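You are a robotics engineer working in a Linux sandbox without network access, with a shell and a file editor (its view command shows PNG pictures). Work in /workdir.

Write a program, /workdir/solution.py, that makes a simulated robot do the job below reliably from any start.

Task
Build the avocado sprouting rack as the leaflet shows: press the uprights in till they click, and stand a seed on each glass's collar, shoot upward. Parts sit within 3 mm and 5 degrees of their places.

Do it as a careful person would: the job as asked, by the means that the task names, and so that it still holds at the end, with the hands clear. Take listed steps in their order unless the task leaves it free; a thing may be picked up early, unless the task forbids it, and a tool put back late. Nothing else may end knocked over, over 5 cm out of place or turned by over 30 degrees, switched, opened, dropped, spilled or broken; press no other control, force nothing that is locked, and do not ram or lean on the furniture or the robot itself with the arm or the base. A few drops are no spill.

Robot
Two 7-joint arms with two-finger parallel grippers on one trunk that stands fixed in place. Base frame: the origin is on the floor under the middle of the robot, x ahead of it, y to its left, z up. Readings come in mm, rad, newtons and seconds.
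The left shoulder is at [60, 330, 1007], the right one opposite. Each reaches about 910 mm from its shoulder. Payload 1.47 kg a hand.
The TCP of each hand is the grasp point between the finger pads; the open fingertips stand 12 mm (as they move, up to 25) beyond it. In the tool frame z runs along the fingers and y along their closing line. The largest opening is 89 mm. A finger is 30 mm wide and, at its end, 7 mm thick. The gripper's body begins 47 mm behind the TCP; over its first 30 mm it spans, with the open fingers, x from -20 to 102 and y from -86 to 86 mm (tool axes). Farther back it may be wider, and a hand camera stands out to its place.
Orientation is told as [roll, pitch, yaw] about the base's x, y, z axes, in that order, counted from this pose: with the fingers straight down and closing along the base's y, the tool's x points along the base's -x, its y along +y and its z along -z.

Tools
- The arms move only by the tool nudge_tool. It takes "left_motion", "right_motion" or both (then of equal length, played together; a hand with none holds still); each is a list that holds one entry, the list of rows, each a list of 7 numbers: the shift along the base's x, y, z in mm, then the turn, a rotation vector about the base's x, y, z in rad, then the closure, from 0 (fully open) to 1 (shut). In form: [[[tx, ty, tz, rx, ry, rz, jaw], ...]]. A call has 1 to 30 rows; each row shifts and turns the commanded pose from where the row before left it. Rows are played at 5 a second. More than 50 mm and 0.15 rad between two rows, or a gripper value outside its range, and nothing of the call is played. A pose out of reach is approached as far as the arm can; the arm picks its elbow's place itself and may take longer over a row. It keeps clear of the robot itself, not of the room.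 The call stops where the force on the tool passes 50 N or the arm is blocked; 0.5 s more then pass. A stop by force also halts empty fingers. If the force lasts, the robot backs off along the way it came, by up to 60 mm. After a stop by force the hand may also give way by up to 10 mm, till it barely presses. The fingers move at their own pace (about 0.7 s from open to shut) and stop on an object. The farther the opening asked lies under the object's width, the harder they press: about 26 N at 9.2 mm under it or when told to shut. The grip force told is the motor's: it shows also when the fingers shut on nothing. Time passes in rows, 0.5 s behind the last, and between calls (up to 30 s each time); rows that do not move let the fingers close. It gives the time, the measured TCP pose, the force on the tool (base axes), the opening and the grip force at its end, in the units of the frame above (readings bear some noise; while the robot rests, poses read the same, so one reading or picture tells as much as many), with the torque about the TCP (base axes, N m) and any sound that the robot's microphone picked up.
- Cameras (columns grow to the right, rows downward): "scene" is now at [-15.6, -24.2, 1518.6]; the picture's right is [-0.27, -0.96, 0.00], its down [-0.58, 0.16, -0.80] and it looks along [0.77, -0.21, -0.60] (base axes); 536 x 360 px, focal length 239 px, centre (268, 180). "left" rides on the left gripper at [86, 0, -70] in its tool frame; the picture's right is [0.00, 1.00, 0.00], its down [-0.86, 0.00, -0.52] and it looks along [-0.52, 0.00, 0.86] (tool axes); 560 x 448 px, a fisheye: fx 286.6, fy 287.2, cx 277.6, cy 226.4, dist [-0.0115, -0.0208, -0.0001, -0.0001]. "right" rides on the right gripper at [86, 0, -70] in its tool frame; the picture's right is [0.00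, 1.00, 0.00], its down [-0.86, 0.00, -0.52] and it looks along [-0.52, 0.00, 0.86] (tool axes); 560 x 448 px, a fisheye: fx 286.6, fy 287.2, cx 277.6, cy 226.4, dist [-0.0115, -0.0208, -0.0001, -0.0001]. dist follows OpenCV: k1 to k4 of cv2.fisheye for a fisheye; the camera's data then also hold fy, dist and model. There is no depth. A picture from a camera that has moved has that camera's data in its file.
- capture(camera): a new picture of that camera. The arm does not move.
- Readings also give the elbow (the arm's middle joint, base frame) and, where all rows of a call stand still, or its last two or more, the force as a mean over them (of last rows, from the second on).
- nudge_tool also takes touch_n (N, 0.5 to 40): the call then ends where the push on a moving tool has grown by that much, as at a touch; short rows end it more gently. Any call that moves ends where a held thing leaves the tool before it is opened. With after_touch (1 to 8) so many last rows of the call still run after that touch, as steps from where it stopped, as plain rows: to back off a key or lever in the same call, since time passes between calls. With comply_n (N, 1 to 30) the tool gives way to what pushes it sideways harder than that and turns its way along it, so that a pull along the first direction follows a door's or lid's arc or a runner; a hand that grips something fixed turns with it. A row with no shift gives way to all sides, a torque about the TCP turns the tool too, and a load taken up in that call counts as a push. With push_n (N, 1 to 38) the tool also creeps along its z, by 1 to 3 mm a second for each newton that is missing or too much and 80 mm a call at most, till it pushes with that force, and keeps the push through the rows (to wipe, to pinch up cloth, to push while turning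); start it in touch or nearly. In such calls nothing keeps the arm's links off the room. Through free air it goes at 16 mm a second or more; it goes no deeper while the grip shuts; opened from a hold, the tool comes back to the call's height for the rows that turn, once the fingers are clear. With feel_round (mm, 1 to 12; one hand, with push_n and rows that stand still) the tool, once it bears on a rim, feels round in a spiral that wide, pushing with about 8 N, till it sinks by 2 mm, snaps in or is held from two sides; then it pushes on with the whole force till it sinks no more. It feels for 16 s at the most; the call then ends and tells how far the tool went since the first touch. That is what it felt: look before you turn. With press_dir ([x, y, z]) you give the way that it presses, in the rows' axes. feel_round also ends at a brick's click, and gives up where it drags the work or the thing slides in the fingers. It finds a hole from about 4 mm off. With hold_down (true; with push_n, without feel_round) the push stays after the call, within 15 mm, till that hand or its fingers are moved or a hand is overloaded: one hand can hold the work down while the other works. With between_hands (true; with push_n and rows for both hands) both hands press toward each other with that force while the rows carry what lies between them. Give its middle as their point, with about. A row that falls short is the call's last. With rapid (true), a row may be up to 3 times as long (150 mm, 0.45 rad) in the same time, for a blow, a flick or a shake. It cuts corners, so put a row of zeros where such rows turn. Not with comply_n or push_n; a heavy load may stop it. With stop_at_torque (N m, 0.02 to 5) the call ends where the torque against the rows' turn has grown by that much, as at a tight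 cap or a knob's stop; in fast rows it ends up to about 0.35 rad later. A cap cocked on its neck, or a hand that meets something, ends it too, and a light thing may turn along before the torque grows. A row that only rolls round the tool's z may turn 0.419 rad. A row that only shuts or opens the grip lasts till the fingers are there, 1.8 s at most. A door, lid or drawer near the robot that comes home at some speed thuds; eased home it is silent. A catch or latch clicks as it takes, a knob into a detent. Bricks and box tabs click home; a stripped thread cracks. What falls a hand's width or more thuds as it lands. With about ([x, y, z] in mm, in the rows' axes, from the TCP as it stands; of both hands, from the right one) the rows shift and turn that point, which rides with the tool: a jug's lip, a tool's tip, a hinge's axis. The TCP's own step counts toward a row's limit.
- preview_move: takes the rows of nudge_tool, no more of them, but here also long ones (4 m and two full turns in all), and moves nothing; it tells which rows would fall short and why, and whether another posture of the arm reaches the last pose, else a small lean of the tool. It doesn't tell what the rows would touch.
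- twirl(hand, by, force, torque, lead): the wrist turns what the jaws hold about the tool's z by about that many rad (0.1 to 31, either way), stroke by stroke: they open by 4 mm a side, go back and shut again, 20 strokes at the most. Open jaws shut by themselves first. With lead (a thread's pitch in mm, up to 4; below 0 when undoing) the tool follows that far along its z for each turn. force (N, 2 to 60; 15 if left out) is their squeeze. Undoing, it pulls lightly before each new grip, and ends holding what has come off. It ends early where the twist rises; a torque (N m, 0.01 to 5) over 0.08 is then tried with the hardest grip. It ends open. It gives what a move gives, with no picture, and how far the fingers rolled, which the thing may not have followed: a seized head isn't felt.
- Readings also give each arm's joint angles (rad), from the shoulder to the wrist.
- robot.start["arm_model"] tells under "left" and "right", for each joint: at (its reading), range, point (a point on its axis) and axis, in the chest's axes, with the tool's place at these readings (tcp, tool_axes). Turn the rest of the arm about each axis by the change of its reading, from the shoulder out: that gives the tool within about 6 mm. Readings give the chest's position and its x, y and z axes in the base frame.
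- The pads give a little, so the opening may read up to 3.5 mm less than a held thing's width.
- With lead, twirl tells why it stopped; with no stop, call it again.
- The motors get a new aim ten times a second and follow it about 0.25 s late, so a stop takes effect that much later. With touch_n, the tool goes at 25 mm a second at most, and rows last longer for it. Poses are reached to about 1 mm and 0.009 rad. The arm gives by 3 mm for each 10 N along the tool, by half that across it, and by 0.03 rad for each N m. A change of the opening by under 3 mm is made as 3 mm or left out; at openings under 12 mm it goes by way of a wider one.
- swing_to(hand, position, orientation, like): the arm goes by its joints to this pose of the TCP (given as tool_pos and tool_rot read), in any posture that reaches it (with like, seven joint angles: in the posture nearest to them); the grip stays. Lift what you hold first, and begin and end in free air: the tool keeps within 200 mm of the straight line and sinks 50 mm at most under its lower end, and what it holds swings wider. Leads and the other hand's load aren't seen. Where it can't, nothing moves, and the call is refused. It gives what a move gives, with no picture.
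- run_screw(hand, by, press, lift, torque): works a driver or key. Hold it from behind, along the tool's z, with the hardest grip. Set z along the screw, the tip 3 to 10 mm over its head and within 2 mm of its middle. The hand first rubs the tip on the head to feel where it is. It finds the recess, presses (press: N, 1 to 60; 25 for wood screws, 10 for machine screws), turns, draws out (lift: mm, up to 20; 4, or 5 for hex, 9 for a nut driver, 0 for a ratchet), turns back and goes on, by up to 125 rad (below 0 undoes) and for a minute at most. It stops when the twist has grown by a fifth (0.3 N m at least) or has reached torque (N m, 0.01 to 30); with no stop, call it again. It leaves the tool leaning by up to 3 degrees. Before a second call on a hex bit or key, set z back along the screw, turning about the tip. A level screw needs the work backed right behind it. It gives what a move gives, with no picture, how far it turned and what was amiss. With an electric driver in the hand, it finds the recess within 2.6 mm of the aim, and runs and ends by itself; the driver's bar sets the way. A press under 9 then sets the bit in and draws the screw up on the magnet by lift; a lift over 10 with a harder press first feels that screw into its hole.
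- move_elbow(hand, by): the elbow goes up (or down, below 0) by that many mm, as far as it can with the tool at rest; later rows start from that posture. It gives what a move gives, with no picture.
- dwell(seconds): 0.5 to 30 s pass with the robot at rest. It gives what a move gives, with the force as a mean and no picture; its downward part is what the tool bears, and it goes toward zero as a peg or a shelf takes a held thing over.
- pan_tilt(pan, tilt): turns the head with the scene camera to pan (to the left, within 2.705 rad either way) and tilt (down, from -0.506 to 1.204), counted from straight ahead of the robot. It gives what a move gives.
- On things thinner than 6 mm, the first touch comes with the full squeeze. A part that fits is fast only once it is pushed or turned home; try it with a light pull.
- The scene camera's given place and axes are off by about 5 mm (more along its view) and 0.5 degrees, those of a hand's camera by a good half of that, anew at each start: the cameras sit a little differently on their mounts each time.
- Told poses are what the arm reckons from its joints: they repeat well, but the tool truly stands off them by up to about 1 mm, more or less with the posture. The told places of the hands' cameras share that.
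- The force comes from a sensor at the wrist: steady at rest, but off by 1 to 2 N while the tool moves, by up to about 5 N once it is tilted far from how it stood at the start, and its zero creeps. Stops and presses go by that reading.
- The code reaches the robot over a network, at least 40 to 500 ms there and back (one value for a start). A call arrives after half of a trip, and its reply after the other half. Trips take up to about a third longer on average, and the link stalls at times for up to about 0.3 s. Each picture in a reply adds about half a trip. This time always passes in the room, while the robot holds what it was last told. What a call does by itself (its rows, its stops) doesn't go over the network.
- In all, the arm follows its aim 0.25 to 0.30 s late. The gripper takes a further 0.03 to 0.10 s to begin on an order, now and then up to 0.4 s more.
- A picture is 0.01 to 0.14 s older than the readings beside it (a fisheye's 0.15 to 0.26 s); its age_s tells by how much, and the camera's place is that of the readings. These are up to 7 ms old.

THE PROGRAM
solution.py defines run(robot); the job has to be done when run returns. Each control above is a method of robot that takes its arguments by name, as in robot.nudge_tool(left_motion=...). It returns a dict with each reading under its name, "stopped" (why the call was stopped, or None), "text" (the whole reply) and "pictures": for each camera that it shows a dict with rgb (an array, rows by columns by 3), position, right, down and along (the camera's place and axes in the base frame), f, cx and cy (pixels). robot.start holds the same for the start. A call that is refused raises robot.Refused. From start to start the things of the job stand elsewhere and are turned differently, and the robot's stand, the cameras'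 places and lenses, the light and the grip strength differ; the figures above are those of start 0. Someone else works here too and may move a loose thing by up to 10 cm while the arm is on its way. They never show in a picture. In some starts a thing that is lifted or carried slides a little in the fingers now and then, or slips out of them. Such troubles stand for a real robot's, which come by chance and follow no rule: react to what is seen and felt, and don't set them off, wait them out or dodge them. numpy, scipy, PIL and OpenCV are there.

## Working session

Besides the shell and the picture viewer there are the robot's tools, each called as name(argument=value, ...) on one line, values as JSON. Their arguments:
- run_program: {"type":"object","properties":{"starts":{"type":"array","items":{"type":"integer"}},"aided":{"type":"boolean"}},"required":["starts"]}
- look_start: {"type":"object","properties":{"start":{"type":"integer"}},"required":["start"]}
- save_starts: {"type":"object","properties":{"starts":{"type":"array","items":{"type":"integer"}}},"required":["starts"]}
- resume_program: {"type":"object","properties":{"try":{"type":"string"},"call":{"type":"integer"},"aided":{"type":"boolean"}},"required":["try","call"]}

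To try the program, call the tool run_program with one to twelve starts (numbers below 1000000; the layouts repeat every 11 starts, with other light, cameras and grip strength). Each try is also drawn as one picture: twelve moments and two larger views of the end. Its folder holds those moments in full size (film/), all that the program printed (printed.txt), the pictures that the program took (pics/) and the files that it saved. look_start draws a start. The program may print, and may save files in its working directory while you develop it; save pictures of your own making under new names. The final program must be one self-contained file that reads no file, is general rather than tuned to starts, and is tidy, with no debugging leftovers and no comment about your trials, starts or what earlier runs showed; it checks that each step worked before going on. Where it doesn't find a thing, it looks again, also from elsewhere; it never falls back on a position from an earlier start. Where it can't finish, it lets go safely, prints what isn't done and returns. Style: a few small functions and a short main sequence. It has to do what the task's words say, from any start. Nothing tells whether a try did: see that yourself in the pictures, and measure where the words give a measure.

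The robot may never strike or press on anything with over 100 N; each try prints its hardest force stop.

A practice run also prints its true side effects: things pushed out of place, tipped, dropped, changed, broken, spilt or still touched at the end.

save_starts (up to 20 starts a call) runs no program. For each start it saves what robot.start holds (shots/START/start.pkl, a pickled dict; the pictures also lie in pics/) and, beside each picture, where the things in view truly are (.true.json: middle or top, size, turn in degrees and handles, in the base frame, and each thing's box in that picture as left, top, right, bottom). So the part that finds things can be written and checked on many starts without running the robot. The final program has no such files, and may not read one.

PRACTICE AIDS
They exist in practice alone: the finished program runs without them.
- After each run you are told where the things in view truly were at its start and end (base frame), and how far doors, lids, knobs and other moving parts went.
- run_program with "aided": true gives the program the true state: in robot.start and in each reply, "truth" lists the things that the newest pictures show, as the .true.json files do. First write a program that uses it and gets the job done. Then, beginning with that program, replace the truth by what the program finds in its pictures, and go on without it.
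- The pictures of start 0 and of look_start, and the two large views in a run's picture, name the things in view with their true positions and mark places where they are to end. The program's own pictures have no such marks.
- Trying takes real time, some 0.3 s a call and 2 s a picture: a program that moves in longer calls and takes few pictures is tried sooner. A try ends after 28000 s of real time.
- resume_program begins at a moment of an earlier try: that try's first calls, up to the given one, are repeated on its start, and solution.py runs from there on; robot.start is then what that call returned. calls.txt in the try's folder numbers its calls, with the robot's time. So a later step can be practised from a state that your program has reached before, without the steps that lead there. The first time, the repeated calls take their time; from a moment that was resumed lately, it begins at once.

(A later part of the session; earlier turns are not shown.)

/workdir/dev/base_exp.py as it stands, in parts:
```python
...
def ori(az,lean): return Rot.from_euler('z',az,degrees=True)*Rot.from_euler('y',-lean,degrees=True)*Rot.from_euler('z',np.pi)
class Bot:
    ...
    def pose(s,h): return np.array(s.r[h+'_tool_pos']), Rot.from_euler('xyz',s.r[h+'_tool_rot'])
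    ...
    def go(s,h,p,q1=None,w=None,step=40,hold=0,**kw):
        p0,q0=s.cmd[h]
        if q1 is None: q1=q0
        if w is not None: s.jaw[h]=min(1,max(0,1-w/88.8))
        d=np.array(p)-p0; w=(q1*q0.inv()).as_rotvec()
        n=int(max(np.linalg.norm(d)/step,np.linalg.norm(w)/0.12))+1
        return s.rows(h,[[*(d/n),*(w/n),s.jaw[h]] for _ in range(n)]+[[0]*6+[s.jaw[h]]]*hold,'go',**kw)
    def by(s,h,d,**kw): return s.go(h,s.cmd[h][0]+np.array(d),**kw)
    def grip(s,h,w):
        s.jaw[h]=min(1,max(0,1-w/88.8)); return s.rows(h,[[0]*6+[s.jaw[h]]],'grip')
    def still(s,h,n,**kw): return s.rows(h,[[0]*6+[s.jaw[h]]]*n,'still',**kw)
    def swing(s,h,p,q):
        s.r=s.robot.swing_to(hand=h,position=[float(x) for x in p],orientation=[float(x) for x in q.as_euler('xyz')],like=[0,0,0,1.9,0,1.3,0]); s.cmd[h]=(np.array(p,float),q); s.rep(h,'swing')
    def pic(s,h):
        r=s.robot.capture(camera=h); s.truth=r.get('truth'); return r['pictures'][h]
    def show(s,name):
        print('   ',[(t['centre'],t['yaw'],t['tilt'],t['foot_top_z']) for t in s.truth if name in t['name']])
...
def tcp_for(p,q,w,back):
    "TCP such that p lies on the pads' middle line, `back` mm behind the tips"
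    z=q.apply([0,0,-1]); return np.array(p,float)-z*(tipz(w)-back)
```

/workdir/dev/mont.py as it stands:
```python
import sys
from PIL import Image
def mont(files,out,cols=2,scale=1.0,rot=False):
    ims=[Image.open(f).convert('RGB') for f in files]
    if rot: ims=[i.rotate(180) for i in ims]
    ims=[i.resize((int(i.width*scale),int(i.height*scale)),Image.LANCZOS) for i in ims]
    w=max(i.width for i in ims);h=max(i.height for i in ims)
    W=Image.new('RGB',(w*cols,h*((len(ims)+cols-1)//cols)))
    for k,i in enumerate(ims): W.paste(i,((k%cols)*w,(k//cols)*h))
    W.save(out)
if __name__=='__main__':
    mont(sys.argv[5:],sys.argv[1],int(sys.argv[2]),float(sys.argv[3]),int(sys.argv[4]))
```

View /workdir/pics/a.png

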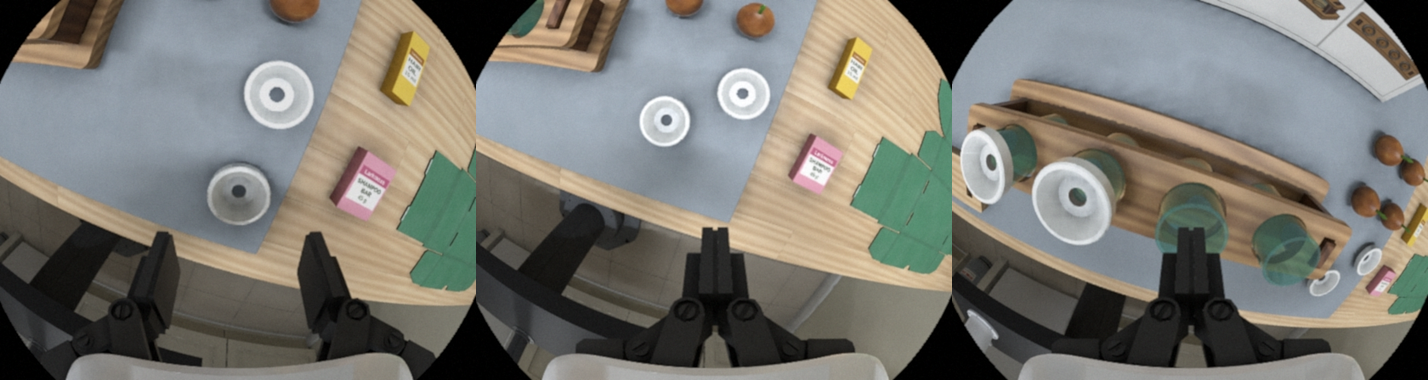

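```bash
cd /workdir; cat dev/base_exp.py > solution.py; cat >> solution.py <<'EOF'
def run(robot):
    b=Bot(robot); h='right'; b.jaw[h]=1-63/88.8; b.jaw['left']=0.37
    b.pic(h); b.show('collar')
    for i in range(8):
        b.by(h,[0,0,-10]); b.pic(h); b.show('collar')
    b.grip(h,55); b.pic(h); b.show('collar')
    b.grip(h,0); b.pic(h); b.show('collar')
EOF
```

```text
(no output)
```

resume_program(try="runs/007_start0", call=184, aided=true)

```text
start 0: the program ran to its end; ended at 272 s after 21 calls; force stops 0; side effects: none; picture: runs/008_start0/film.png
truly, at the start (base frame, mm): rack base middle [702.0, -64.0, 764.0], turned -90.0 degrees; sprouting glass middle [695.0, 176.0, 806.0], turned -90.0 degrees; sprouting glass middle [695.0, 256.0, 806.0], turned -90.0 degrees; sprouting glass middle [775.0, 176.0, 806.0], turned -90.0 degrees; sprouting glass middle [775.0, 256.0, 806.0], turned -90.0 degrees; rack rail middle [592.0, -65.0, 760.0], turned -90.0 degrees; seed collar middle [594.0, -300.0, 763.0], turned -90.0 degrees; sprouted seed middle [750.0, -299.0, 785.0], turned -90.0 degrees; seed collar middle [594.0, -385.0, 763.0], turned -90.0 degrees; sprouted seed middle [750.0, -369.0, 785.0], turned -40.0 degrees; seed collar middle [676.0, -300.0, 763.0], turned -90.0 degrees; sprouted seed middle [818.0, -299.0, 785.0], turned 10.0 degrees; seed collar middle [676.0, -385.0, 763.0], turned -90.0 degrees; sprouted seed middle [818.0, -369.0, 785.0], turned 60.0 degrees; rack upright middle [598.0, 247.0, 800.0], turned -90.0 degrees; rack upright middle [598.0, 183.0, 800.0], turned -90.0 degrees
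truly, at the end (base frame, mm): rack base middle [701.0, -64.0, 764.0], turned -90.0 degrees; sprouting glass middle [703.0, -169.0, 813.0], turned -90.0 degrees; sprouting glass middle [702.0, -30.0, 813.0], turned -90.0 degrees; sprouting glass middle [702.0, -99.0, 813.0], turned -90.0 degrees; sprouting glass middle [701.0, 41.0, 813.0], turned -90.0 degrees; rack rail middle [701.0, -65.0, 830.0], turned -90.0 degrees; seed collar middle [702.0, 41.0, 867.0], turned -89.0 degrees; sprouted seed middle [750.0, -299.0, 785.0], turned -90.0 degrees; seed collar middle [614.0, -317.0, 763.0], turned -90.0 degrees; sprouted seed middle [750.0, -369.0, 785.0], turned -40.0 degrees; seed collar middle [702.0, -30.0, 867.0], turned -90.0 degrees; sprouted seed middle [818.0, -299.0, 785.0], turned 10.0 degrees; seed collar middle [676.0, -385.0, 763.0], turned -90.0 degrees; sprouted seed middle [818.0, -369.0, 785.0], turned 60.0 degrees; rack upright middle [700.0, 86.0, 803.0], turned -90.0 degrees; rack upright middle [702.0, -214.0, 803.0], turned -90.0 degrees
6.0]), ([594.0, -385.0, 763.0], -90.0, 0, [754.0, 773.0]), ([702.0, -30.0, 867.0], -90.0, 0, [857.0, 876.0]), ([676.0, -385.0, 763.0], -90.0, 0, [754.0, 773.0])]
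go r 265.4 [ 591.8 -385.3  823. ] [-0.5 -0.2 -0.4] [0. 0. 0.] F [-0.3, -0.4, -0.4] T [0.05, -0.05, -0.01] w 63.7 0.1 
    [([702.0, 41.0, 867.0], -89.0, 0, [857.0, 876.0]), ([609.0, -332.0, 763.0], -88.0, 0, [754.0, 773.0]), ([702.0, -30.0, 867.0], -90.0, 0, [857.0, 876.0]), ([676.0, -385.0, 763.0], -90.0, 0, [754.0, 773.0])]
go r 266.4 [ 592.1 -385.7  813.3] [-0.2 -0.6 -0.1] [0. 0. 0.] F [-0.4, -0.6, -0.2] T [0.09, -0.09, 0.01] w 63.7 0.1 
    [([702.0, 41.0, 867.0], -89.0, 0, [857.0, 876.0]), ([614.0, -317.0, 763.0], -90.0, 0, [754.0, 773.0]), ([702.0, -30.0, 867.0], -90.0, 0, [857.0, 876.0]), ([676.0, -385.0, 763.0], -90.0, 0, [754.0, 773.0])]
go r 267.3 [ 592.1 -385.5  803.1] [-0.2 -0.4 -0.3] [-0.001  0.002 -0.   ] F [-0.2, -0.5, 0.0] T [0.07, -0.05, -0.01] w 63.7 0.1 
    [([702.0, 41.0, 867.0], -89.0, 0, [857.0, 876.0]), ([614.0, -317.0, 763.0], -90.0, 0, [754.0, 773.0]), ([702.0, -30.0, 867.0], -90.0, 0, [857.0, 876.0]), ([676.0, -385.0, 763.0], -90.0, 0, [754.0, 773.0])]
go r 268.3 [ 592.5 -385.5  793.4] [ 0.2 -0.4  0. ] [-0.002 -0.001 -0.   ] F [-0.2, -0.5, -0.2] T [0.08, -0.05, 0.0] w 63.7 0.0 
    [([702.0, 41.0, 867.0], -89.0, 0, [857.0, 876.0]), ([614.0, -317.0, 763.0], -90.0, 0, [754.0, 773.0]), ([702.0, -30.0, 867.0], -90.0, 0, [857.0, 876.0]), ([676.0, -385.0, 763.0], -90.0, 0, [754.0, 773.0])]
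go r 269.3 [ 592.2 -385.1  783.3] [-0.1  0.  -0.1] [0. 0. 0.] F [-0.3, -0.3, -0.5] T [0.04, -0.07, 0.0] w 63.7 0.0 
    [([702.0, 41.0, 867.0], -89.0, 0, [857.0, 876.0]), ([614.0, -317.0, 763.0], -90.0, 0, [754.0, 773.0]), ([702.0, -30.0, 867.0], -90.0, 0, [857.0, 876.0]), ([676.0, -385.0, 763.0], -90.0, 0, [754.0, 773.0])]
grip r 270.4 [ 592.2 -385.3  783.3] [-0.1 -0.2 -0.1] [-0.     0.    -0.009] F [0.0, -0.3, -0.3] T [0.04, -0.03, 0.0] w 55.7 0.1 
    [([702.0, 41.0, 867.0], -89.0, 0, [857.0, 876.0]), ([614.0, -317.0, 763.0], -90.0, 0, [754.0, 773.0]), ([702.0, -30.0, 867.0], -90.0, 0, [857.0, 876.0]), ([676.0, -385.0, 763.0], -90.0, 0, [754.0, 773.0])]
grip r 271.8 [ 592.2 -385.3  783.3] [-0.1 -0.2 -0.1] [-0.     0.    -0.009] F [-0.1, -0.4, -0.3] T [0.05, -0.03, 0.01] w 0.0 21.1 
    [([702.0, 41.0, 867.0], -89.0, 0, [857.0, 876.0]), ([614.0, -317.0, 763.0], -90.0, 0, [754.0, 773.0]), ([702.0, -30.0, 867.0], -90.0, 0, [857.0, 876.0]), ([676.0, -385.0, 763.0], -90.0, 0, [754.0, 773.0])]
```

```bash
cd /workdir; tail -1 runs/007_start0/calls.txt; cat dev/base_exp.py > solution.py; cat >> solution.py <<'EOF'
def run(robot):
    b=Bot(robot); h='right'; b.jaw[h]=0.2; b.jaw['left']=0.37
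    for (x,y),hy,az,lean,low in [((750,-299),41,25,22,767),((818,-299),-30,15,22,770),((750,-369),-169,0,5,771)]:
        q=ori(az,lean); g=tcp_for([x,y,773],q,36,0)
        g=tcp_for([x,y,low+15*np.sin(np.radians(lean))],q,36,0)+Rot.from_euler('z',az,degrees=True).apply([-0.3*15*np.sin(np.radians(lean))*0,0,0])
        b.go(h,g+[0,0,150],q,w=52); b.go(h,g+[0,0,60],hold=2); b.pic(h)
        b.go(h,g,hold=2); b.grip(h,0); b.pic(h); b.show('sprouted')
        b.by(h,[0,0,140],step=25,hold=2); b.pic(h); b.show('sprouted')
        t=g+[702-x,hy-y,0]
        b.go(h,t+[0,0,140]); b.go(h,t+[0,0,125],hold=2); b.pic(h); b.show('sprouted')
        b.by(h,[0,0,-25],step=2,touch_n=2); b.pic(h); b.show('sprouted'); b.show('collar')
        b.grip(h,46); b.by(h,[0,0,70],hold=2); b.pic(h); b.show('sprouted'); b.show('collar')
    b.go(h,[650,-330,980]); b.go(h,[600,-300,950],ori(60,60)); b.go(h,[660,-260,850],ori(60,90),w=88,hold=2); b.pic(h)
    b.go(h,[600,-300,950],ori(60,60));b.go(h,[650,-330,950],ori(0,10))
EOF
```

```text
218 311.0 s nudge_tool
```

resume_program(try="runs/007_start0", call=218, aided=true)

```text
start 0: the program ran to its end; ended at 384 s after 54 calls; force stops 0; side effects: none; picture: runs/009_start0/film.png
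truly, at the start (base frame, mm): rack base middle [702.0, -64.0, 764.0], turned -90.0 degrees; sprouting glass middle [695.0, 176.0, 806.0], turned -90.0 degrees; sprouting glass middle [695.0, 256.0, 806.0], turned -90.0 degrees; sprouting glass middle [775.0, 176.0, 806.0], turned -90.0 degrees; sprouting glass middle [775.0, 256.0, 806.0], turned -90.0 degrees; rack rail middle [592.0, -65.0, 760.0], turned -90.0 degrees; seed collar middle [594.0, -300.0, 763.0], turned -90.0 degrees; sprouted seed middle [750.0, -299.0, 785.0], turned -90.0 degrees; seed collar middle [594.0, -385.0, 763.0], turned -90.0 degrees; sprouted seed middle [750.0, -369.0, 785.0], turned -40.0 degrees; seed collar middle [676.0, -300.0, 763.0], turned -90.0 degrees; sprouted seed middle [818.0, -299.0, 785.0], turned 10.0 degrees; seed collar middle [676.0, -385.0, 763.0], turned -90.0 degrees; sprouted seed middle [818.0, -369.0, 785.0], turned 60.0 degrees; rack upright middle [598.0, 247.0, 800.0], turned -90.0 degrees; rack upright middle [598.0, 183.0, 800.0], turned -90.0 degrees
truly, at the end (base frame, mm): rack base middle [701.0, -64.0, 764.0], turned -90.0 degrees; sprouting glass middle [703.0, -169.0, 813.0], turned -89.0 degrees; sprouting glass middle [702.0, -30.0, 813.0], turned -90.0 degrees; sprouting glass middle [703.0, -100.0, 813.0], turned -84.0 degrees; sprouting glass middle [701.0, 41.0, 813.0], turned -90.0 degrees; rack rail middle [701.0, -64.0, 830.0], turned -90.0 degrees; seed collar middle [702.0, 41.0, 867.0], turned -89.0 degrees; sprouted seed middle [702.0, 41.0, 894.0], turned -90.0 degrees; seed collar middle [626.0, -323.0, 763.0], turned 39.0 degrees; sprouted seed middle [702.0, -170.0, 894.0], turned -40.0 degrees; seed collar middle [702.0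, -30.0, 867.0], turned -90.0 degrees; sprouted seed middle [702.0, -30.0, 894.0], turned 10.0 degrees; seed collar middle [702.0, -169.0, 867.0], turned -90.0 degrees; sprouted seed middle [818.0, -369.0, 785.0], turned 60.0 degrees; rack upright middle [700.0, 86.0, 803.0], turned -90.0 degrees; rack upright middle [702.0, -214.0, 803.0], turned -90.0 degrees
9.0, -370.0, 925.0], -40.0, 0, [894.0, 956.0]), ([702.0, -30.0, 894.0], 10.0, 0, [863.0, 925.0]), ([818.0, -369.0, 785.0], 60.0, 0, [754.0, 816.0])]
go r 364.1 [ 699.2 -170.4  936.2] [-0.7 -1.4 -0.3] [ 0.002  0.    -0.003] F [0.0, -0.9, -0.8] T [0.12, -0.03, -0.01] w 35.5 26.0 
go r 365.4 [ 698.9 -169.1  921.7] [-1.  -0.1  0.2] [ 0.003  0.    -0.001] F [-0.1, -0.6, -0.5] T [0.08, -0.01, -0.02] w 35.5 25.9 
    [([702.0, 41.0, 894.0], -90.0, 0, [863.0, 925.0]), ([702.0, -169.0, 910.0], -40.0, 0, [879.0, 941.0]), ([702.0, -30.0, 894.0], 10.0, 0, [863.0, 925.0]), ([818.0, -369.0, 785.0], 60.0, 0, [754.0, 816.0])]
go r 368.1 [ 699.2 -169.7  906.3] [-0.7 -0.7  9.8] [ 0.003  0.    -0.001] F [0.0, -0.5, 0.1] T [0.08, -0.04, 0.0] w 35.5 25.9 ['stopped in row 10 (right hand): the force on the tool changed by as mu']
    [([702.0, 41.0, 894.0], -90.0, 0, [863.0, 925.0]), ([702.0, -170.0, 894.0], -40.0, 0, [863.0, 926.0]), ([702.0, -30.0, 894.0], 10.0, 0, [863.0, 925.0]), ([818.0, -369.0, 785.0], 60.0, 0, [754.0, 816.0])]
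    [([702.0, 41.0, 867.0], -89.0, 0, [857.0, 876.0]), ([626.0, -323.0, 763.0], 39.0, 0, [754.0, 773.0]), ([702.0, -30.0, 867.0], -90.0, 0, [857.0, 876.0]), ([702.0, -169.0, 867.0], -90.0, 0, [857.0, 876.0])]
grip r 369.2 [ 699.1 -169.6  906.2] [-0.1  0.1 -0.1] [0. 0. 0.] F [0.1, -0.6, -0.4] T [0.09, 0.0, 0.0] w 46.4 0.0 
go r 370.7 [ 699.4 -169.4  976.9] [0.2 0.3 0.6] [0. 0. 0.] F [-0.1, -0.2, -0.3] T [0.03, -0.04, -0.02] w 46.4 0.1 
    [([702.0, 41.0, 894.0], -90.0, 0, [863.0, 925.0]), ([702.0, -170.0, 894.0], -40.0, 0, [863.0, 925.0]), ([702.0, -30.0, 894.0], 10.0, 0, [863.0, 925.0]), ([818.0, -369.0, 785.0], 60.0, 0, [754.0, 816.0])]
    [([702.0, 41.0, 867.0], -89.0, 0, [857.0, 876.0]), ([626.0, -323.0, 763.0], 39.0, 0, [754.0, 773.0]), ([702.0, -30.0, 867.0], -90.0, 0, [857.0, 876.0]), ([702.0, -169.0, 867.0], -90.0, 0, [857.0, 876.0])]
go r 373.3 [ 650.7 -329.3  979.8] [ 0.7  0.7 -0.2] [0. 0. 0.] F [0.1, -0.6, -0.3] T [0.09, 0.0, 0.0] w 46.4 0.1 
go r 377.1 [ 600.4 -299.4  949. ] [ 0.4  0.6 -1. ] [ 0.001  0.004 -0.001] F [1.1, -1.6, 0.2] T [0.09, 0.08, 0.21] w 46.4 0.0 
go r 379.2 [ 660.2 -260.3  849.4] [ 0.2 -0.3 -0.6] [0.003 0.005 0.   ] F [1.5, -1.8, 0.2] T [-0.03, 0.01, 0.31] w 88.3 0.1 
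go r 381.1 [ 599.8 -299.9  949.2] [-0.2  0.1 -0.8] [ 0.003  0.001 -0.006] F [1.2, -1.5, 0.2] T [0.07, 0.09, 0.22] w 88.3 0.0 
go r 384.1 [ 650.8 -330.7  949.5] [ 0.8 -0.7 -0.5] [ 0.003 -0.    -0.005] F [-0.1, -0.6, -0.3] T [0.08, -0.02, 0.0] w 88.3 0.0
```

```bash
cd /workdir; d=$(ls -d runs/* | tail -1); echo $d; cut -c1-250 $d/printed.txt | head -34; cd $d/pics; python3 /workdir/dev/mont.py /workdir/pics/a.png 4 0.85 0 $(ls *.png | grep -v ^000 | sed -n '1p;3p;5,6p;9p;11,13p;15p;17,19p')
```

```text
runs/009_start0
go r 312.4 [ 742.5 -302.1  945.7] [0.7 0.7 0.6] [-0.001  0.003  0.   ] F [0.0, -0.4, 0.2] T [0.06, -0.02, 0.0] w 52.5 0.1 
go r 314.1 [ 742.  -302.3  855. ] [ 0.2  0.5 -0.1] [-0.001  0.002 -0.004] F [0.1, -0.6, 0.0] T [0.08, 0.0, 0.03] w 52.5 0.0 
go r 315.6 [ 742.2 -302.5  794.9] [ 0.4  0.3 -0.2] [-0.001  0.002 -0.004] F [0.0, -0.5, -0.1] T [0.07, -0.02, 0.0] w 52.5 0.0 
grip r 316.7 [ 742.2 -302.3  795.2] [0.4 0.5 0.1] [-0.001  0.002 -0.004] F [0.1, -0.2, 0.1] T [0.08, 0.01, 0.01] w 35.5 26.1 
    [([750.0, -299.0, 785.0], -90.0, 0, [754.0, 816.0]), ([750.0, -369.0, 785.0], -40.0, 0, [754.0, 816.0]), ([818.0, -299.0, 785.0], 10.0, 0, [754.0, 816.0]), ([818.0, -369.0, 785.0], 60.0, 0, [754.0, 816.0])]
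go r 319.0 [ 742.  -302.4  934.7] [ 0.2  0.4 -0.4] [-0.001  0.002 -0.004] F [0.0, -0.6, -0.4] T [0.09, -0.01, 0.03] w 35.5 25.7 
    [([750.0, -299.0, 925.0], -90.0, 0, [894.0, 956.0]), ([750.0, -369.0, 785.0], -40.0, 0, [754.0, 816.0]), ([818.0, -299.0, 785.0], 10.0, 0, [754.0, 816.0]), ([818.0, -369.0, 785.0], 60.0, 0, [754.0, 816.0])]
go r 322.4 [694.5  36.9 934.4] [ 0.7 -0.3 -0.7] [-0.001  0.002 -0.004] F [0.0, -0.5, -0.4] T [0.06, 0.0, 0.01] w 35.5 25.4 
go r 324.5 [693.6  38.3 919.2] [-0.2  1.1 -0.9] [-0.003  0.001 -0.004] F [0.0, -0.7, -0.3] T [0.1, -0.01, 0.01] w 35.5 25.8 
    [([702.0, 42.0, 909.0], -90.0, 0, [878.0, 940.0]), ([750.0, -369.0, 785.0], -40.0, 0, [754.0, 816.0]), ([818.0, -299.0, 785.0], 10.0, 0, [754.0, 816.0]), ([818.0, -369.0, 785.0], 60.0, 0, [754.0, 816.0])]
go r 327.2 [694.3  37.9 904.7] [0.5 0.7 9.6] [-0.003  0.001 -0.004] F [0.0, -0.7, 0.5] T [0.07, 0.0, 0.03] w 35.5 25.9 ['stopped in row 10 (right hand): the force on the tool changed by as mu']
    [([702.0, 41.0, 894.0], -90.0, 0, [863.0, 925.0]), ([750.0, -369.0, 785.0], -40.0, 0, [754.0, 816.0]), ([818.0, -299.0, 785.0], 10.0, 0, [754.0, 816.0]), ([818.0, -369.0, 785.0], 60.0, 0, [754.0, 816.0])]
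    [([702.0, 41.0, 867.0], -89.0, 0, [857.0, 876.0]), ([626.0, -323.0, 763.0], 39.0, 0, [754.0, 773.0]), ([702.0, -30.0, 867.0], -90.0, 0, [857.0, 876.0]), ([702.0, -169.0, 867.0], -90.0, 0, [857.0, 876.0])]
grip r 328.4 [694.3  37.9 904.6] [ 0.   0.  -0.1] [0.002 0.001 0.001] F [0.2, -0.8, 0.0] T [0.09, 0.03, 0.03] w 46.4 0.1 
go r 329.8 [694.1  37.5 974.8] [-0.2 -0.4  0.1] [0.002 0.001 0.001] F [-0.1, -0.7, 0.1] T [0.1, -0.02, 0.02] w 46.4 0.0 
    [([702.0, 41.0, 894.0], -90.0, 0, [863.0, 925.0]), ([750.0, -369.0, 785.0], -40.0, 0, [754.0, 816.0]), ([818.0, -299.0, 785.0], 10.0, 0, [754.0, 816.0]), ([818.0, -369.0, 785.0], 60.0, 0, [754.0, 816.0])]
    [([702.0, 41.0, 867.0], -89.0, 0, [857.0, 876.0]), ([626.0, -323.0, 763.0], 39.0, 0, [754.0, 773.0]), ([702.0, -30.0, 867.0], -90.0, 0, [857.0, 876.0]), ([702.0, -169.0, 867.0], -90.0, 0, [857.0, 876.0])]
go r 332.5 [ 809.2 -302.2  947.2] [-0.  -0.8 -0.9] [ 0.    -0.001  0.004] F [0.0, -0.5, 0.0] T [0.05, -0.01, 0.01] w 52.5 0.0 
go r 334.2 [ 809.3 -301.3  857. ] [ 0.1  0.1 -1.1] [-0.002 -0.001  0.003] F [0.1, -0.5, 0.3] T [0.07, 0.02, 0.01] w 52.5 0.1 
go r 335.7 [ 809.4 -301.5  797.5] [ 0.2 -0.1 -0.6] [-0.002 -0.001  0.003] F [-0.1, -0.4, 0.3] T [0.05, -0.02, 0.01] w 52.5 0.0 
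grip r 337.7 [ 809.3 -301.2  797.9] [ 0.1  0.2 -0.2] [-0.001 -0.002  0.005] F [-0.1, -0.9, 0.2] T [0.07, -0.01, 0.03] w 34.7 25.6 
    [([702.0, 41.0, 894.0], -90.0, 0, [863.0, 925.0]), ([750.0, -369.0, 785.0], -40.0, 0, [754.0, 816.0]), ([818.0, -299.0, 785.0], 10.0, 0, [754.0, 816.0]), ([818.0, -369.0, 785.0], 60.0, 0, [754.0, 816.0])]
go r 340.1 [ 809.6 -301.3  937.8] [ 0.4  0.1 -0.3] [-0.    -0.002  0.003] F [-0.2, -0.8, -0.3] T [0.1, -0.02, 0.03] w 34.7 25.7 
    [([702.0, 41.0, 894.0], -90.0, 0, [863.0, 925.0]), ([750.0, -369.0, 785.0], -40.0, 0, [754.0, 816.0]), ([818.0, -299.0, 925.0], 10.0, 0, [894.0, 956.0]), ([818.0, -369.0, 785.0], 60.0, 0, [754.0, 816.0])]
go r 343.2 [693.5 -33.5 937.1] [ 0.3 -1.1 -1. ] [-0.    -0.002  0.003] F [-0.1, -0.8, -0.4] T [0.1, -0.02, 0.03] w 34.7 25.6 
go r 345.3 [693.8 -32.3 922.6] [ 0.6  0.1 -0.5] [-0.001 -0.002  0.004] F [0.2, -0.6, -0.2] T [0.08, 0.04, 0.02] w 34.7 26.2 
    [([702.0, 41.0, 894.0], -90.0, 0, [863.0, 925.0]), ([750.0, -369.0, 785.0], -40.0, 0, [754.0, 816.0]), ([702.0, -31.0, 910.0], 10.0, 0, [879.0, 941.0]), ([818.0, -369.0, 785.0], 60.0, 0, [754.0, 816.0])]
go r 348.1 [693.8 -32.5 907.2] [ 0.6 -0.1  9.1] [-0.001 -0.002  0.004] F [0.1, -0.7, 0.4] T [0.11, -0.02, 0.03] w 34.7 25.8 ['stopped in row 10 (right hand): the force on the tool changed by as mu']
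    [([702.0, 41.0, 894.0], -90.0, 0, [863.0, 925.0]), ([750.0, -369.0, 785.0], -40.0, 0, [754.0, 816.0]), ([702.0, -31.0, 895.0], 10.0, 0, [863.0, 926.0]), ([818.0, -369.0, 785.0], 60.0, 0, [754.0, 816.0])]
    [([702.0, 41.0, 867.0], -89.0, 0, [857.0, 876.0]), ([626.0, -323.0, 763.0], 39.0, 0, [754.0, 773.0]), ([702.0, -30.0, 867.0], -90.0, 0, [857.0, 876.0]), ([702.0, -169.0, 867.0], -90.0, 0, [857.0, 876.0])]
grip r 349.4 [693.8 -32.5 907.1] [ 0.   0.  -0.1] [0. 0. 0.] F [0.1, -0.7, 0.1] T [0.1, 0.0, 0.02] w 46.4 0.1 
go r 350.9 [693.4 -32.5 977.6] [-0.4  0.   0.4] [0. 0. 0.] F [-0.1, -0.6, 0.1] T [0.08, -0.02, 0.01] w 46.4 0.1 
    [([702.0, 41.0, 894.0], -90.0, 0, [863.0, 925.0]), ([750.0, -369.0, 785.0], -40.0, 0, [754.0, 816.0]), ([702.0, -30.0, 894.0], 10.0, 0, [863.0, 925.0]), ([818.0, -369.0, 785.0], 60.0, 0, [754.0, 816.0])]
    [([702.0, 41.0, 867.0], -89.0, 0, [857.0, 876.0]), ([626.0, -323.0, 763.0], 39.0, 0, [754.0, 773.0]), ([702.0, -30.0, 867.0], -90.0, 0, [857.0, 876.0]), ([702.0, -169.0, 867.0], -90.0, 0, [857.0, 876.0])]
```

View /workdir/pics/a.png

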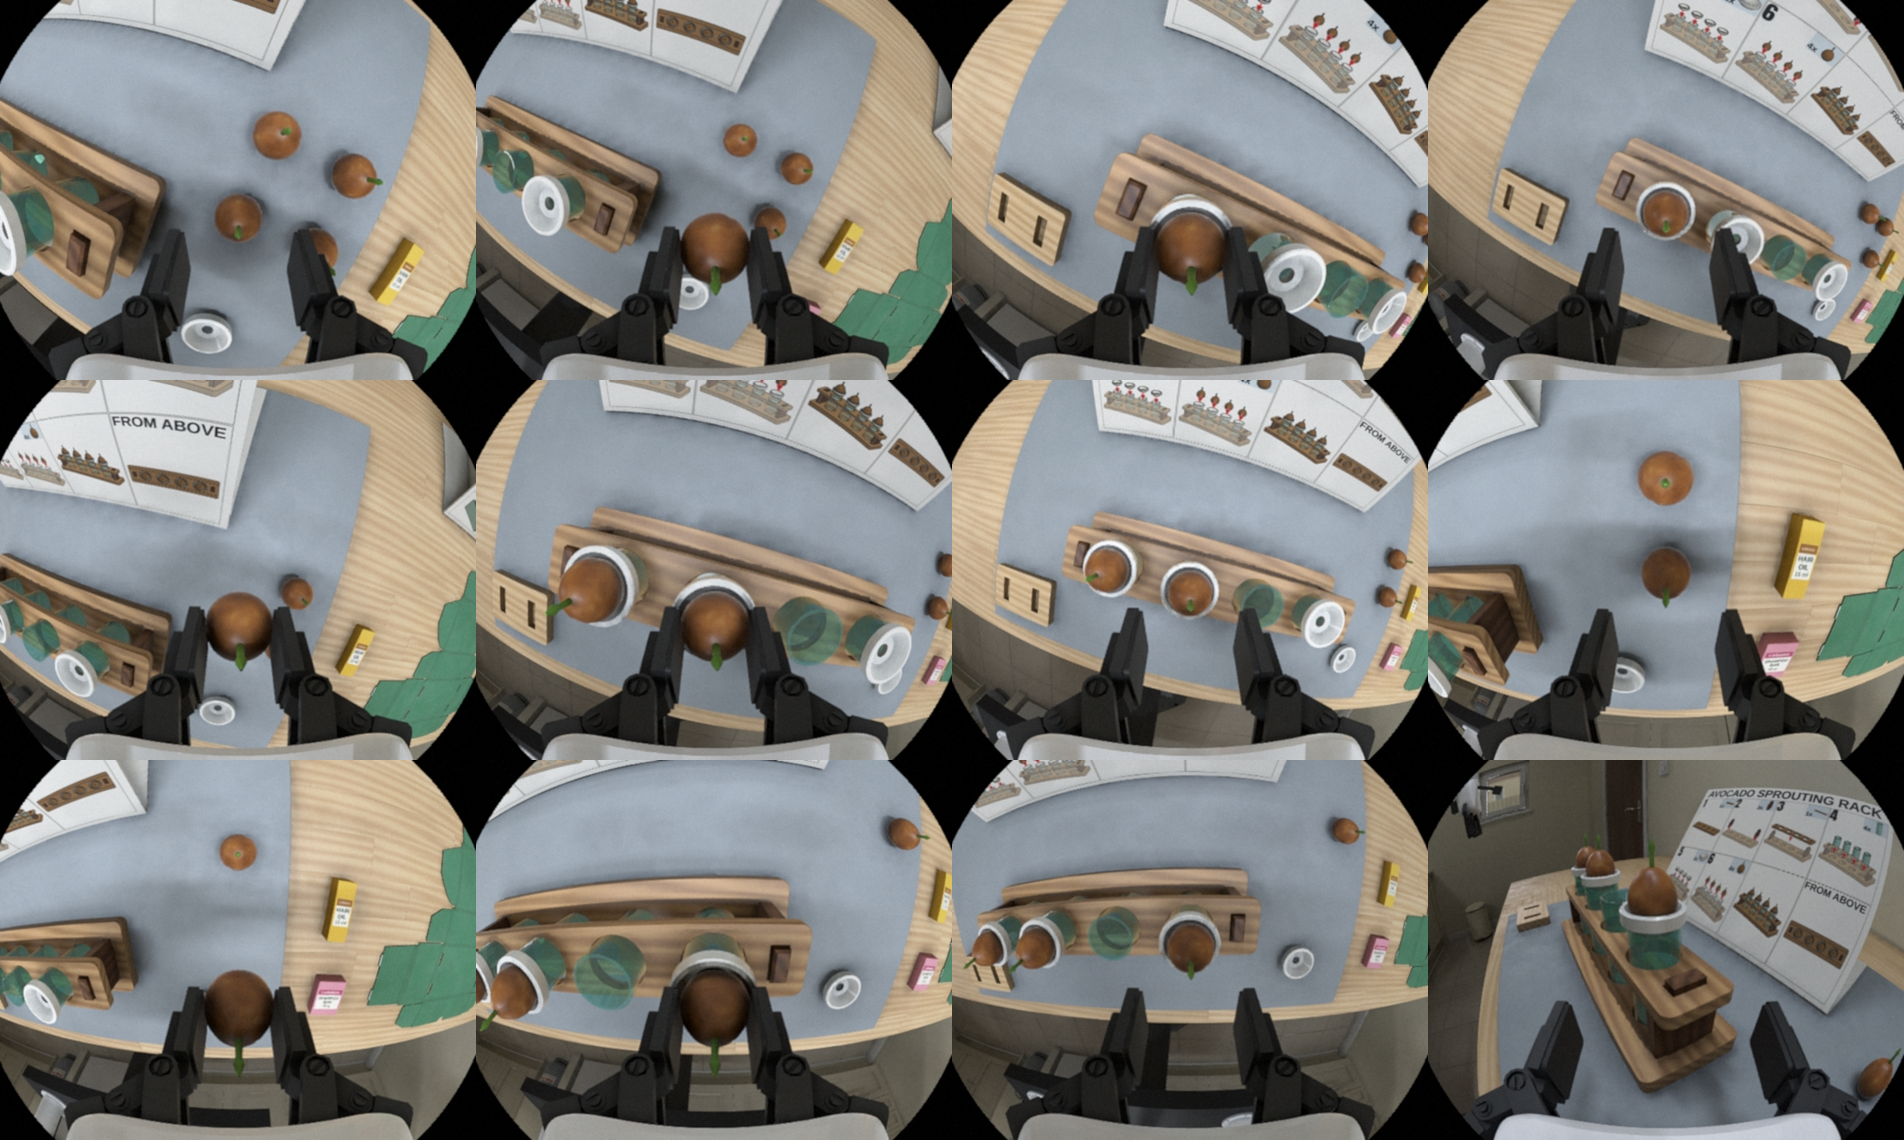

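```bash
cd /workdir; cat dev/base_exp.py > solution.py; cat >> solution.py <<'EOF'
class B2(Bot):
    held=None
    def rep(s,h,tag):
        r=s.r; p0,q0=s.pose(h)
        extra=[l[:60] for l in r['text'].split('\n') if not l.startswith(('stops so','t:','left_','right_','chest','head','left joints','right joints'))]
        o=''
        if s.held:
            name,near=s.held; t=s.find(name,near); s.held=(name,np.array(t['centre'])) if t else s.held
            if t: o=f"{name} {t['centre']} off {np.round(np.array(t['centre'])-p0,0)} yaw {t['yaw']} tilt {t['tilt']}"
        s.log.write(f"{tag} {h[0]} {r['t']} {p0} F{r[h+'_ft_force']} w{r[h+'_gripper_width']} {r[h+'_grasp_force']} {o} {extra or ''}\n"); s.log.flush()
    def all(s,name): return [t for t in s.r['truth'] if name in t['name']]
    def find(s,name,near):
        c=s.all(name)
        return min(c,key=lambda t:np.linalg.norm(np.array(t['centre'])-near)) if c else None
    def path(s,h,p,q=None,seg=60,**kw):
        p0,q0=s.cmd[h]; n=int(np.linalg.norm(np.array(p)-p0)/seg)+1
        for i in range(n):
            step=(np.array(p)-p0)/n
            if s.held: s.held=(s.held[0],s.held[1]+step)
            s.go(h,p0+step*(i+1),q,step=25,**kw)
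def run(robot):
    b=B2(robot); b.log=open('log.txt','w')
    b.swing('left',[350,500,1050],ori(0,0)); b.swing('right',[350,-500,1050],ori(0,0))
    robot.pan_tilt(pan=0,tilt=0.8); b.r['truth']=robot.capture(camera='scene')['truth']
    def hole(k):
        t=b.all('base')[0]; a=np.radians(t['yaw']); return np.array(t['centre'][:2])-k*np.array([np.cos(a),np.sin(a)]), t['yaw']+90
    def job(h,name,c,q,w,wo,zg,back,k,zc,lift,touch):
        c=np.array(c,float)
        b.go(h,[*(b.cmd[h][0][:2]),960],q,w=wo)
        for _ in range(5):
            g=tcp_for([c[0],c[1],zg],q,w,back)
            b.go(h,[g[0],g[1],960],q,w=wo); t=b.find(name,c); top=t['foot_top_z'][1]
            b.go(h,[g[0],g[1],top+35],hold=3); t=b.find(name,c)
            if np.linalg.norm(np.array(t['centre'])-c)>3: b.log.write(f'MOVED hover {name} {c} {t}\n'); b.still(h,6); c=np.array(b.find(name,c)['centre']); b.go(h,[g[0],g[1],960]); continue
            b.go(h,g,hold=2,step=20); t=b.find(name,c)
            if np.linalg.norm(np.array(t['centre'])-c)>3: b.log.write(f'MOVED low {name} {c} {t}\n'); b.still(h,6); c=np.array(b.find(name,c)['centre']); b.go(h,[g[0],g[1],960]); continue
            break
        b.held=(name,c); b.grip(h,0); off0=b.held[1]-b.pose(h)[0]
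        b.path(h,g+[0,0,lift]); xy,yaw=hole(k)
        b.path(h,[xy[0]-off0[0],xy[1]-off0[1],g[2]+lift])
        off=b.held[1]-b.pose(h)[0]
        if np.linalg.norm(off-off0)>2.5: b.log.write(f'SLID {name} {off-off0}\n')
        if b.r[h+'_gripper_width']<w-5: b.log.write(f'LOST {name}\n'); b.held=None; b.pic(h); return False
        xy,yaw=hole(k); b.go(h,[xy[0]-off[0],xy[1]-off[1],g[2]+lift-3],hold=2)
        d=zc-off[2]-b.cmd[h][0][2]-(18 if touch>10 else 6); b.held=(name,np.array([*xy,zc]))
        b.by(h,[0,0,d],step=max(3,-d/28),touch_n=touch)
        b.grip(h,wo); b.by(h,[0,0,70]); b.cmd[h]=b.pose(h); b.log.write(f'PLACED {name} at {b.held[1]} want {xy} {zc}\n'); b.held=None
        return True
    def main():
        yaw=hole(0)[1]
        ups=sorted([t['centre'] for t in b.all('upright')],key=lambda c:-c[1])
        if not job('left','upright',ups[0],ori(yaw,18),12,35,808,20,150,803,70,20): return
        b.go('left',[400,480,1000])
        if not job('right','upright',ups[1],ori(yaw,36),12,35,808,20,-150,803,70,20): return
        if not job('right','rail',b.all('rail')[0]['centre'],ori(yaw+90,17),58,72,765,5.5,0,830,100,6): return
        b.go('right',[450,-450,1000],ori(0,15))
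        for c,(k,az,lean) in zip(sorted([t['centre'] for t in b.all('glass')],key=lambda c:c[0]+c[1]*0.3),[(-105,-35,38),(-35,-30,30),(35,-20,25),(105,-10,22)]):
            if not job('left','glass',c,ori(az,lean),42,58,850,16,k,813,125,4): return
        b.go('left',[400,480,1000])
        for c,(k,az,lean) in zip(sorted([t['centre'] for t in b.all('collar')],key=lambda c:c[0]-c[1]*0.3),[(105,30,24),(35,25,17),(-35,20,12),(-105,10,10)]):
            if not job('right','collar',c,ori(az,lean),49,63,770,9,k,867,135,2): return
        for c,(k,az,lean) in zip(sorted([t['centre'] for t in b.all('sprouted')],key=lambda c:c[0]-c[1]*0.3),[(105,25,22),(35,15,18),(-35,10,20),(-105,0,20)]):
            if not job('right','sprouted',c,ori(az,lean),36,52,774,0,k,894,135,2): return
    main()
    b.log.write('END\n'); b.log.close()
EOF
```

```text
(no output)
```

run_program(starts=[1], aided=true)

```text
start 1: the program ran to its end; ended at 452 s after 258 calls; force stops 0; side effects: none; picture: runs/010_start1/film.png
truly, at the start (base frame, mm): rack base middle [705.0, -77.0, 764.0], turned -87.0 degrees; sprouting glass middle [687.0, 163.0, 806.0], turned -87.0 degrees; sprouting glass middle [683.0, 242.0, 806.0], turned -87.0 degrees; sprouting glass middle [767.0, 167.0, 806.0], turned -87.0 degrees; sprouting glass middle [763.0, 247.0, 806.0], turned -87.0 degrees; rack rail middle [595.0, -83.0, 760.0], turned -87.0 degrees; seed collar middle [608.0, -317.0, 763.0], turned -87.0 degrees; sprouted seed middle [763.0, -309.0, 785.0], turned -87.0 degrees; seed collar middle [612.0, -402.0, 763.0], turned -87.0 degrees; sprouted seed middle [767.0, -379.0, 785.0], turned -37.0 degrees; seed collar middle [690.0, -313.0, 763.0], turned -87.0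 degrees; sprouted seed middle [831.0, -305.0, 785.0], turned 13.0 degrees; seed collar middle [694.0, -398.0, 763.0], turned -87.0 degrees; sprouted seed middle [835.0, -375.0, 785.0], turned 63.0 degrees; rack upright middle [586.0, 229.0, 800.0], turned -87.0 degrees; rack upright middle [590.0, 165.0, 800.0], turned -87.0 degrees
truly, at the end (base frame, mm): rack base middle [705.0, -77.0, 764.0], turned -87.0 degrees; sprouting glass middle [710.0, -181.0, 813.0], turned -90.0 degrees; sprouting glass middle [708.0, -111.0, 813.0], turned -87.0 degrees; sprouting glass middle [704.0, -41.0, 813.0], turned -87.0 degrees; sprouting glass middle [700.0, 27.0, 813.0], turned -87.0 degrees; rack rail middle [705.0, -77.0, 831.0], turned -87.0 degrees; seed collar middle [700.0, 29.0, 867.0], turned -87.0 degrees; sprouted seed middle [699.0, 28.0, 894.0], turned -87.0 degrees; seed collar middle [704.0, -41.0, 867.0], turned -88.0 degrees; sprouted seed middle [703.0, -43.0, 894.0], turned -36.0 degrees; seed collar middle [707.0, -111.0, 867.0], turned -87.0 degrees; sprouted seed middle [707.0, -112.0, 894.0], turned 13.0 degrees; seed collar middle [710.0, -180.0, 867.0], turned -89.0 degrees; sprouted seed middle [711.0, -180.0, 894.0], turned 63.0 degrees; rack upright middle [697.0, 73.0, 804.0], turned -87.0 degrees; rack upright middle [713.0, -226.0, 804.0], turned -87.0 degrees
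```

```bash
cd /workdir; d=$(ls -d runs/* | tail -1); ls $d; grep -E '^[A-Z]|heard' $d/log.txt | cut -c1-250
```

```text
calls.txt
film
film.png
log.txt
pics
printed.txt
solution.py
PLACED upright at [697.  73. 804.] want [697.14960656  72.79443021] 803
PLACED upright at [ 713. -226.  804.] want [ 712.85039344 -226.79443021] 803
PLACED rail at [705. -77. 831.] want [705. -77.] 830
PLACED glass at [ 710. -181.  813.] want [ 710.49527541 -181.85610115] 813
PLACED glass at [ 708. -111.  813.] want [ 706.83175847 -111.95203372] 813
PLACED glass at [704. -41. 813.] want [703.16824153 -42.04796628] 813
PLACED glass at [700.  27. 813.] want [699.50472459  27.85610115] 813
PLACED collar at [700.  29. 867.] want [699.50472459  27.85610115] 867
PLACED collar at [704. -40. 867.] want [703.16824153 -42.04796628] 867
PLACED collar at [ 706. -111.  867.] want [ 706.83175847 -111.95203372] 867
PLACED collar at [ 710. -180.  867.] want [ 710.49527541 -181.85610115] 867
PLACED sprouted at [699.  28. 894.] want [699.50472459  27.85610115] 894
PLACED sprouted at [703. -43. 894.] want [703.16824153 -42.04796628] 894
PLACED sprouted at [ 707. -112.  894.] want [ 706.83175847 -111.95203372] 894
PLACED sprouted at [ 711. -180.  894.] want [ 710.49527541 -181.85610115] 894
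END
```

```bash
cd /workdir; d=$(ls -d runs/* | tail -1); grep -B5 'PLACED upright' $d/log.txt | cut -c1-250; sed -n 30,48p runs/005_start0/printed.txt | cut -c1-10 >/dev/null
```

```text
go l 26.0 [696.8  73.6 882.2] F[0.1, -0.2, 0.1] w12.0 25.3 upright [698.0, 74.0, 870.0] off [  1.   0. -12.] yaw -87.0 tilt 0 
go l 27.4 [696.5  72.7 880.2] F[0.0, -0.4, -0.3] w12.0 25.1 upright [698.0, 73.0, 868.0] off [  2.   0. -12.] yaw -87.0 tilt 0 
go l 33.8 [700.2  72.5 813.7] F[-4.2, 3.7, 17.4] w12.0 24.6 upright [698.0, 72.0, 813.0] off [-2. -0. -1.] yaw -87.0 tilt 0 
grip l 35.6 [700.7  72.1 813.2] F[0.2, -0.4, -0.1] w34.8 0.1 upright [697.0, 73.0, 804.0] off [-4.  1. -9.] yaw -87.0 tilt 0 
go l 36.9 [696.4  72.7 868.7] F[0.5, -0.9, 0.0] w34.8 0.0 upright [697.0, 73.0, 804.0] off [  1.   0. -65.] yaw -87.0 tilt 0 
PLACED upright at [697.  73. 804.] want [697.14960656  72.79443021] 803
--
go r 64.4 [ 711.8 -225.4  882.3] F[0.4, 0.1, 0.1] w12.0 24.5 upright [714.0, -225.0, 871.0] off [  2.   0. -11.] yaw -87.0 tilt 0 
go r 65.7 [ 710.5 -227.3  878.9] F[0.4, 0.1, -0.5] w12.0 24.5 upright [713.0, -227.0, 868.0] off [  2.   0. -11.] yaw -87.0 tilt 0 
go r 72.1 [ 713.8 -226.4  809.9] F[-5.2, -1.1, 17.4] w12.0 24.9 upright [715.0, -226.0, 804.0] off [ 1.  0. -6.] yaw -87.0 tilt 3 
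grip r 74.1 [ 713.6 -226.5  810.1] F[0.4, -0.3, 0.4] w34.8 0.0 upright [713.0, -226.0, 804.0] off [-1.  0. -6.] yaw -87.0 tilt 0 
go r 75.5 [ 710.8 -226.7  864.7] F[0.3, -0.3, -0.2] w34.8 0.0 upright [713.0, -226.0, 804.0] off [  2.   1. -61.] yaw -87.0 tilt 0 
PLACED upright at [ 713. -226.  804.] want [ 712.85039344 -226.79443021] 803
```

```bash
cd /workdir; python3 - <<'EOF'
s=open('solution.py').read()
s=s.replace("""b.held=None
        return True""","""b.held=None
        if name=='upright':
            xy,yaw=hole(k); q=ori(yaw,15); low=q.apply([15,0,-25])
            p=np.array([*xy,844.])-low
            b.go(h,p+[0,0,25],q,w=0,hold=2); b.go(h,p+[0,0,2]); b.by(h,[0,0,-30],step=2,touch_n=26); b.by(h,[0,0,50]); b.cmd[h]=b.pose(h)
            b.log.write(f"PRESSED {b.find(name,[*xy,803])['centre']}\\n")
        return True""").replace("803,70,20","803,70,12").replace("(18 if touch>10 else 6)","(12 if touch>10 else 6)")
open('solution.py','w').write(s)
EOF
cp solution.py dev/aided.py
```

```text
(no output)
```

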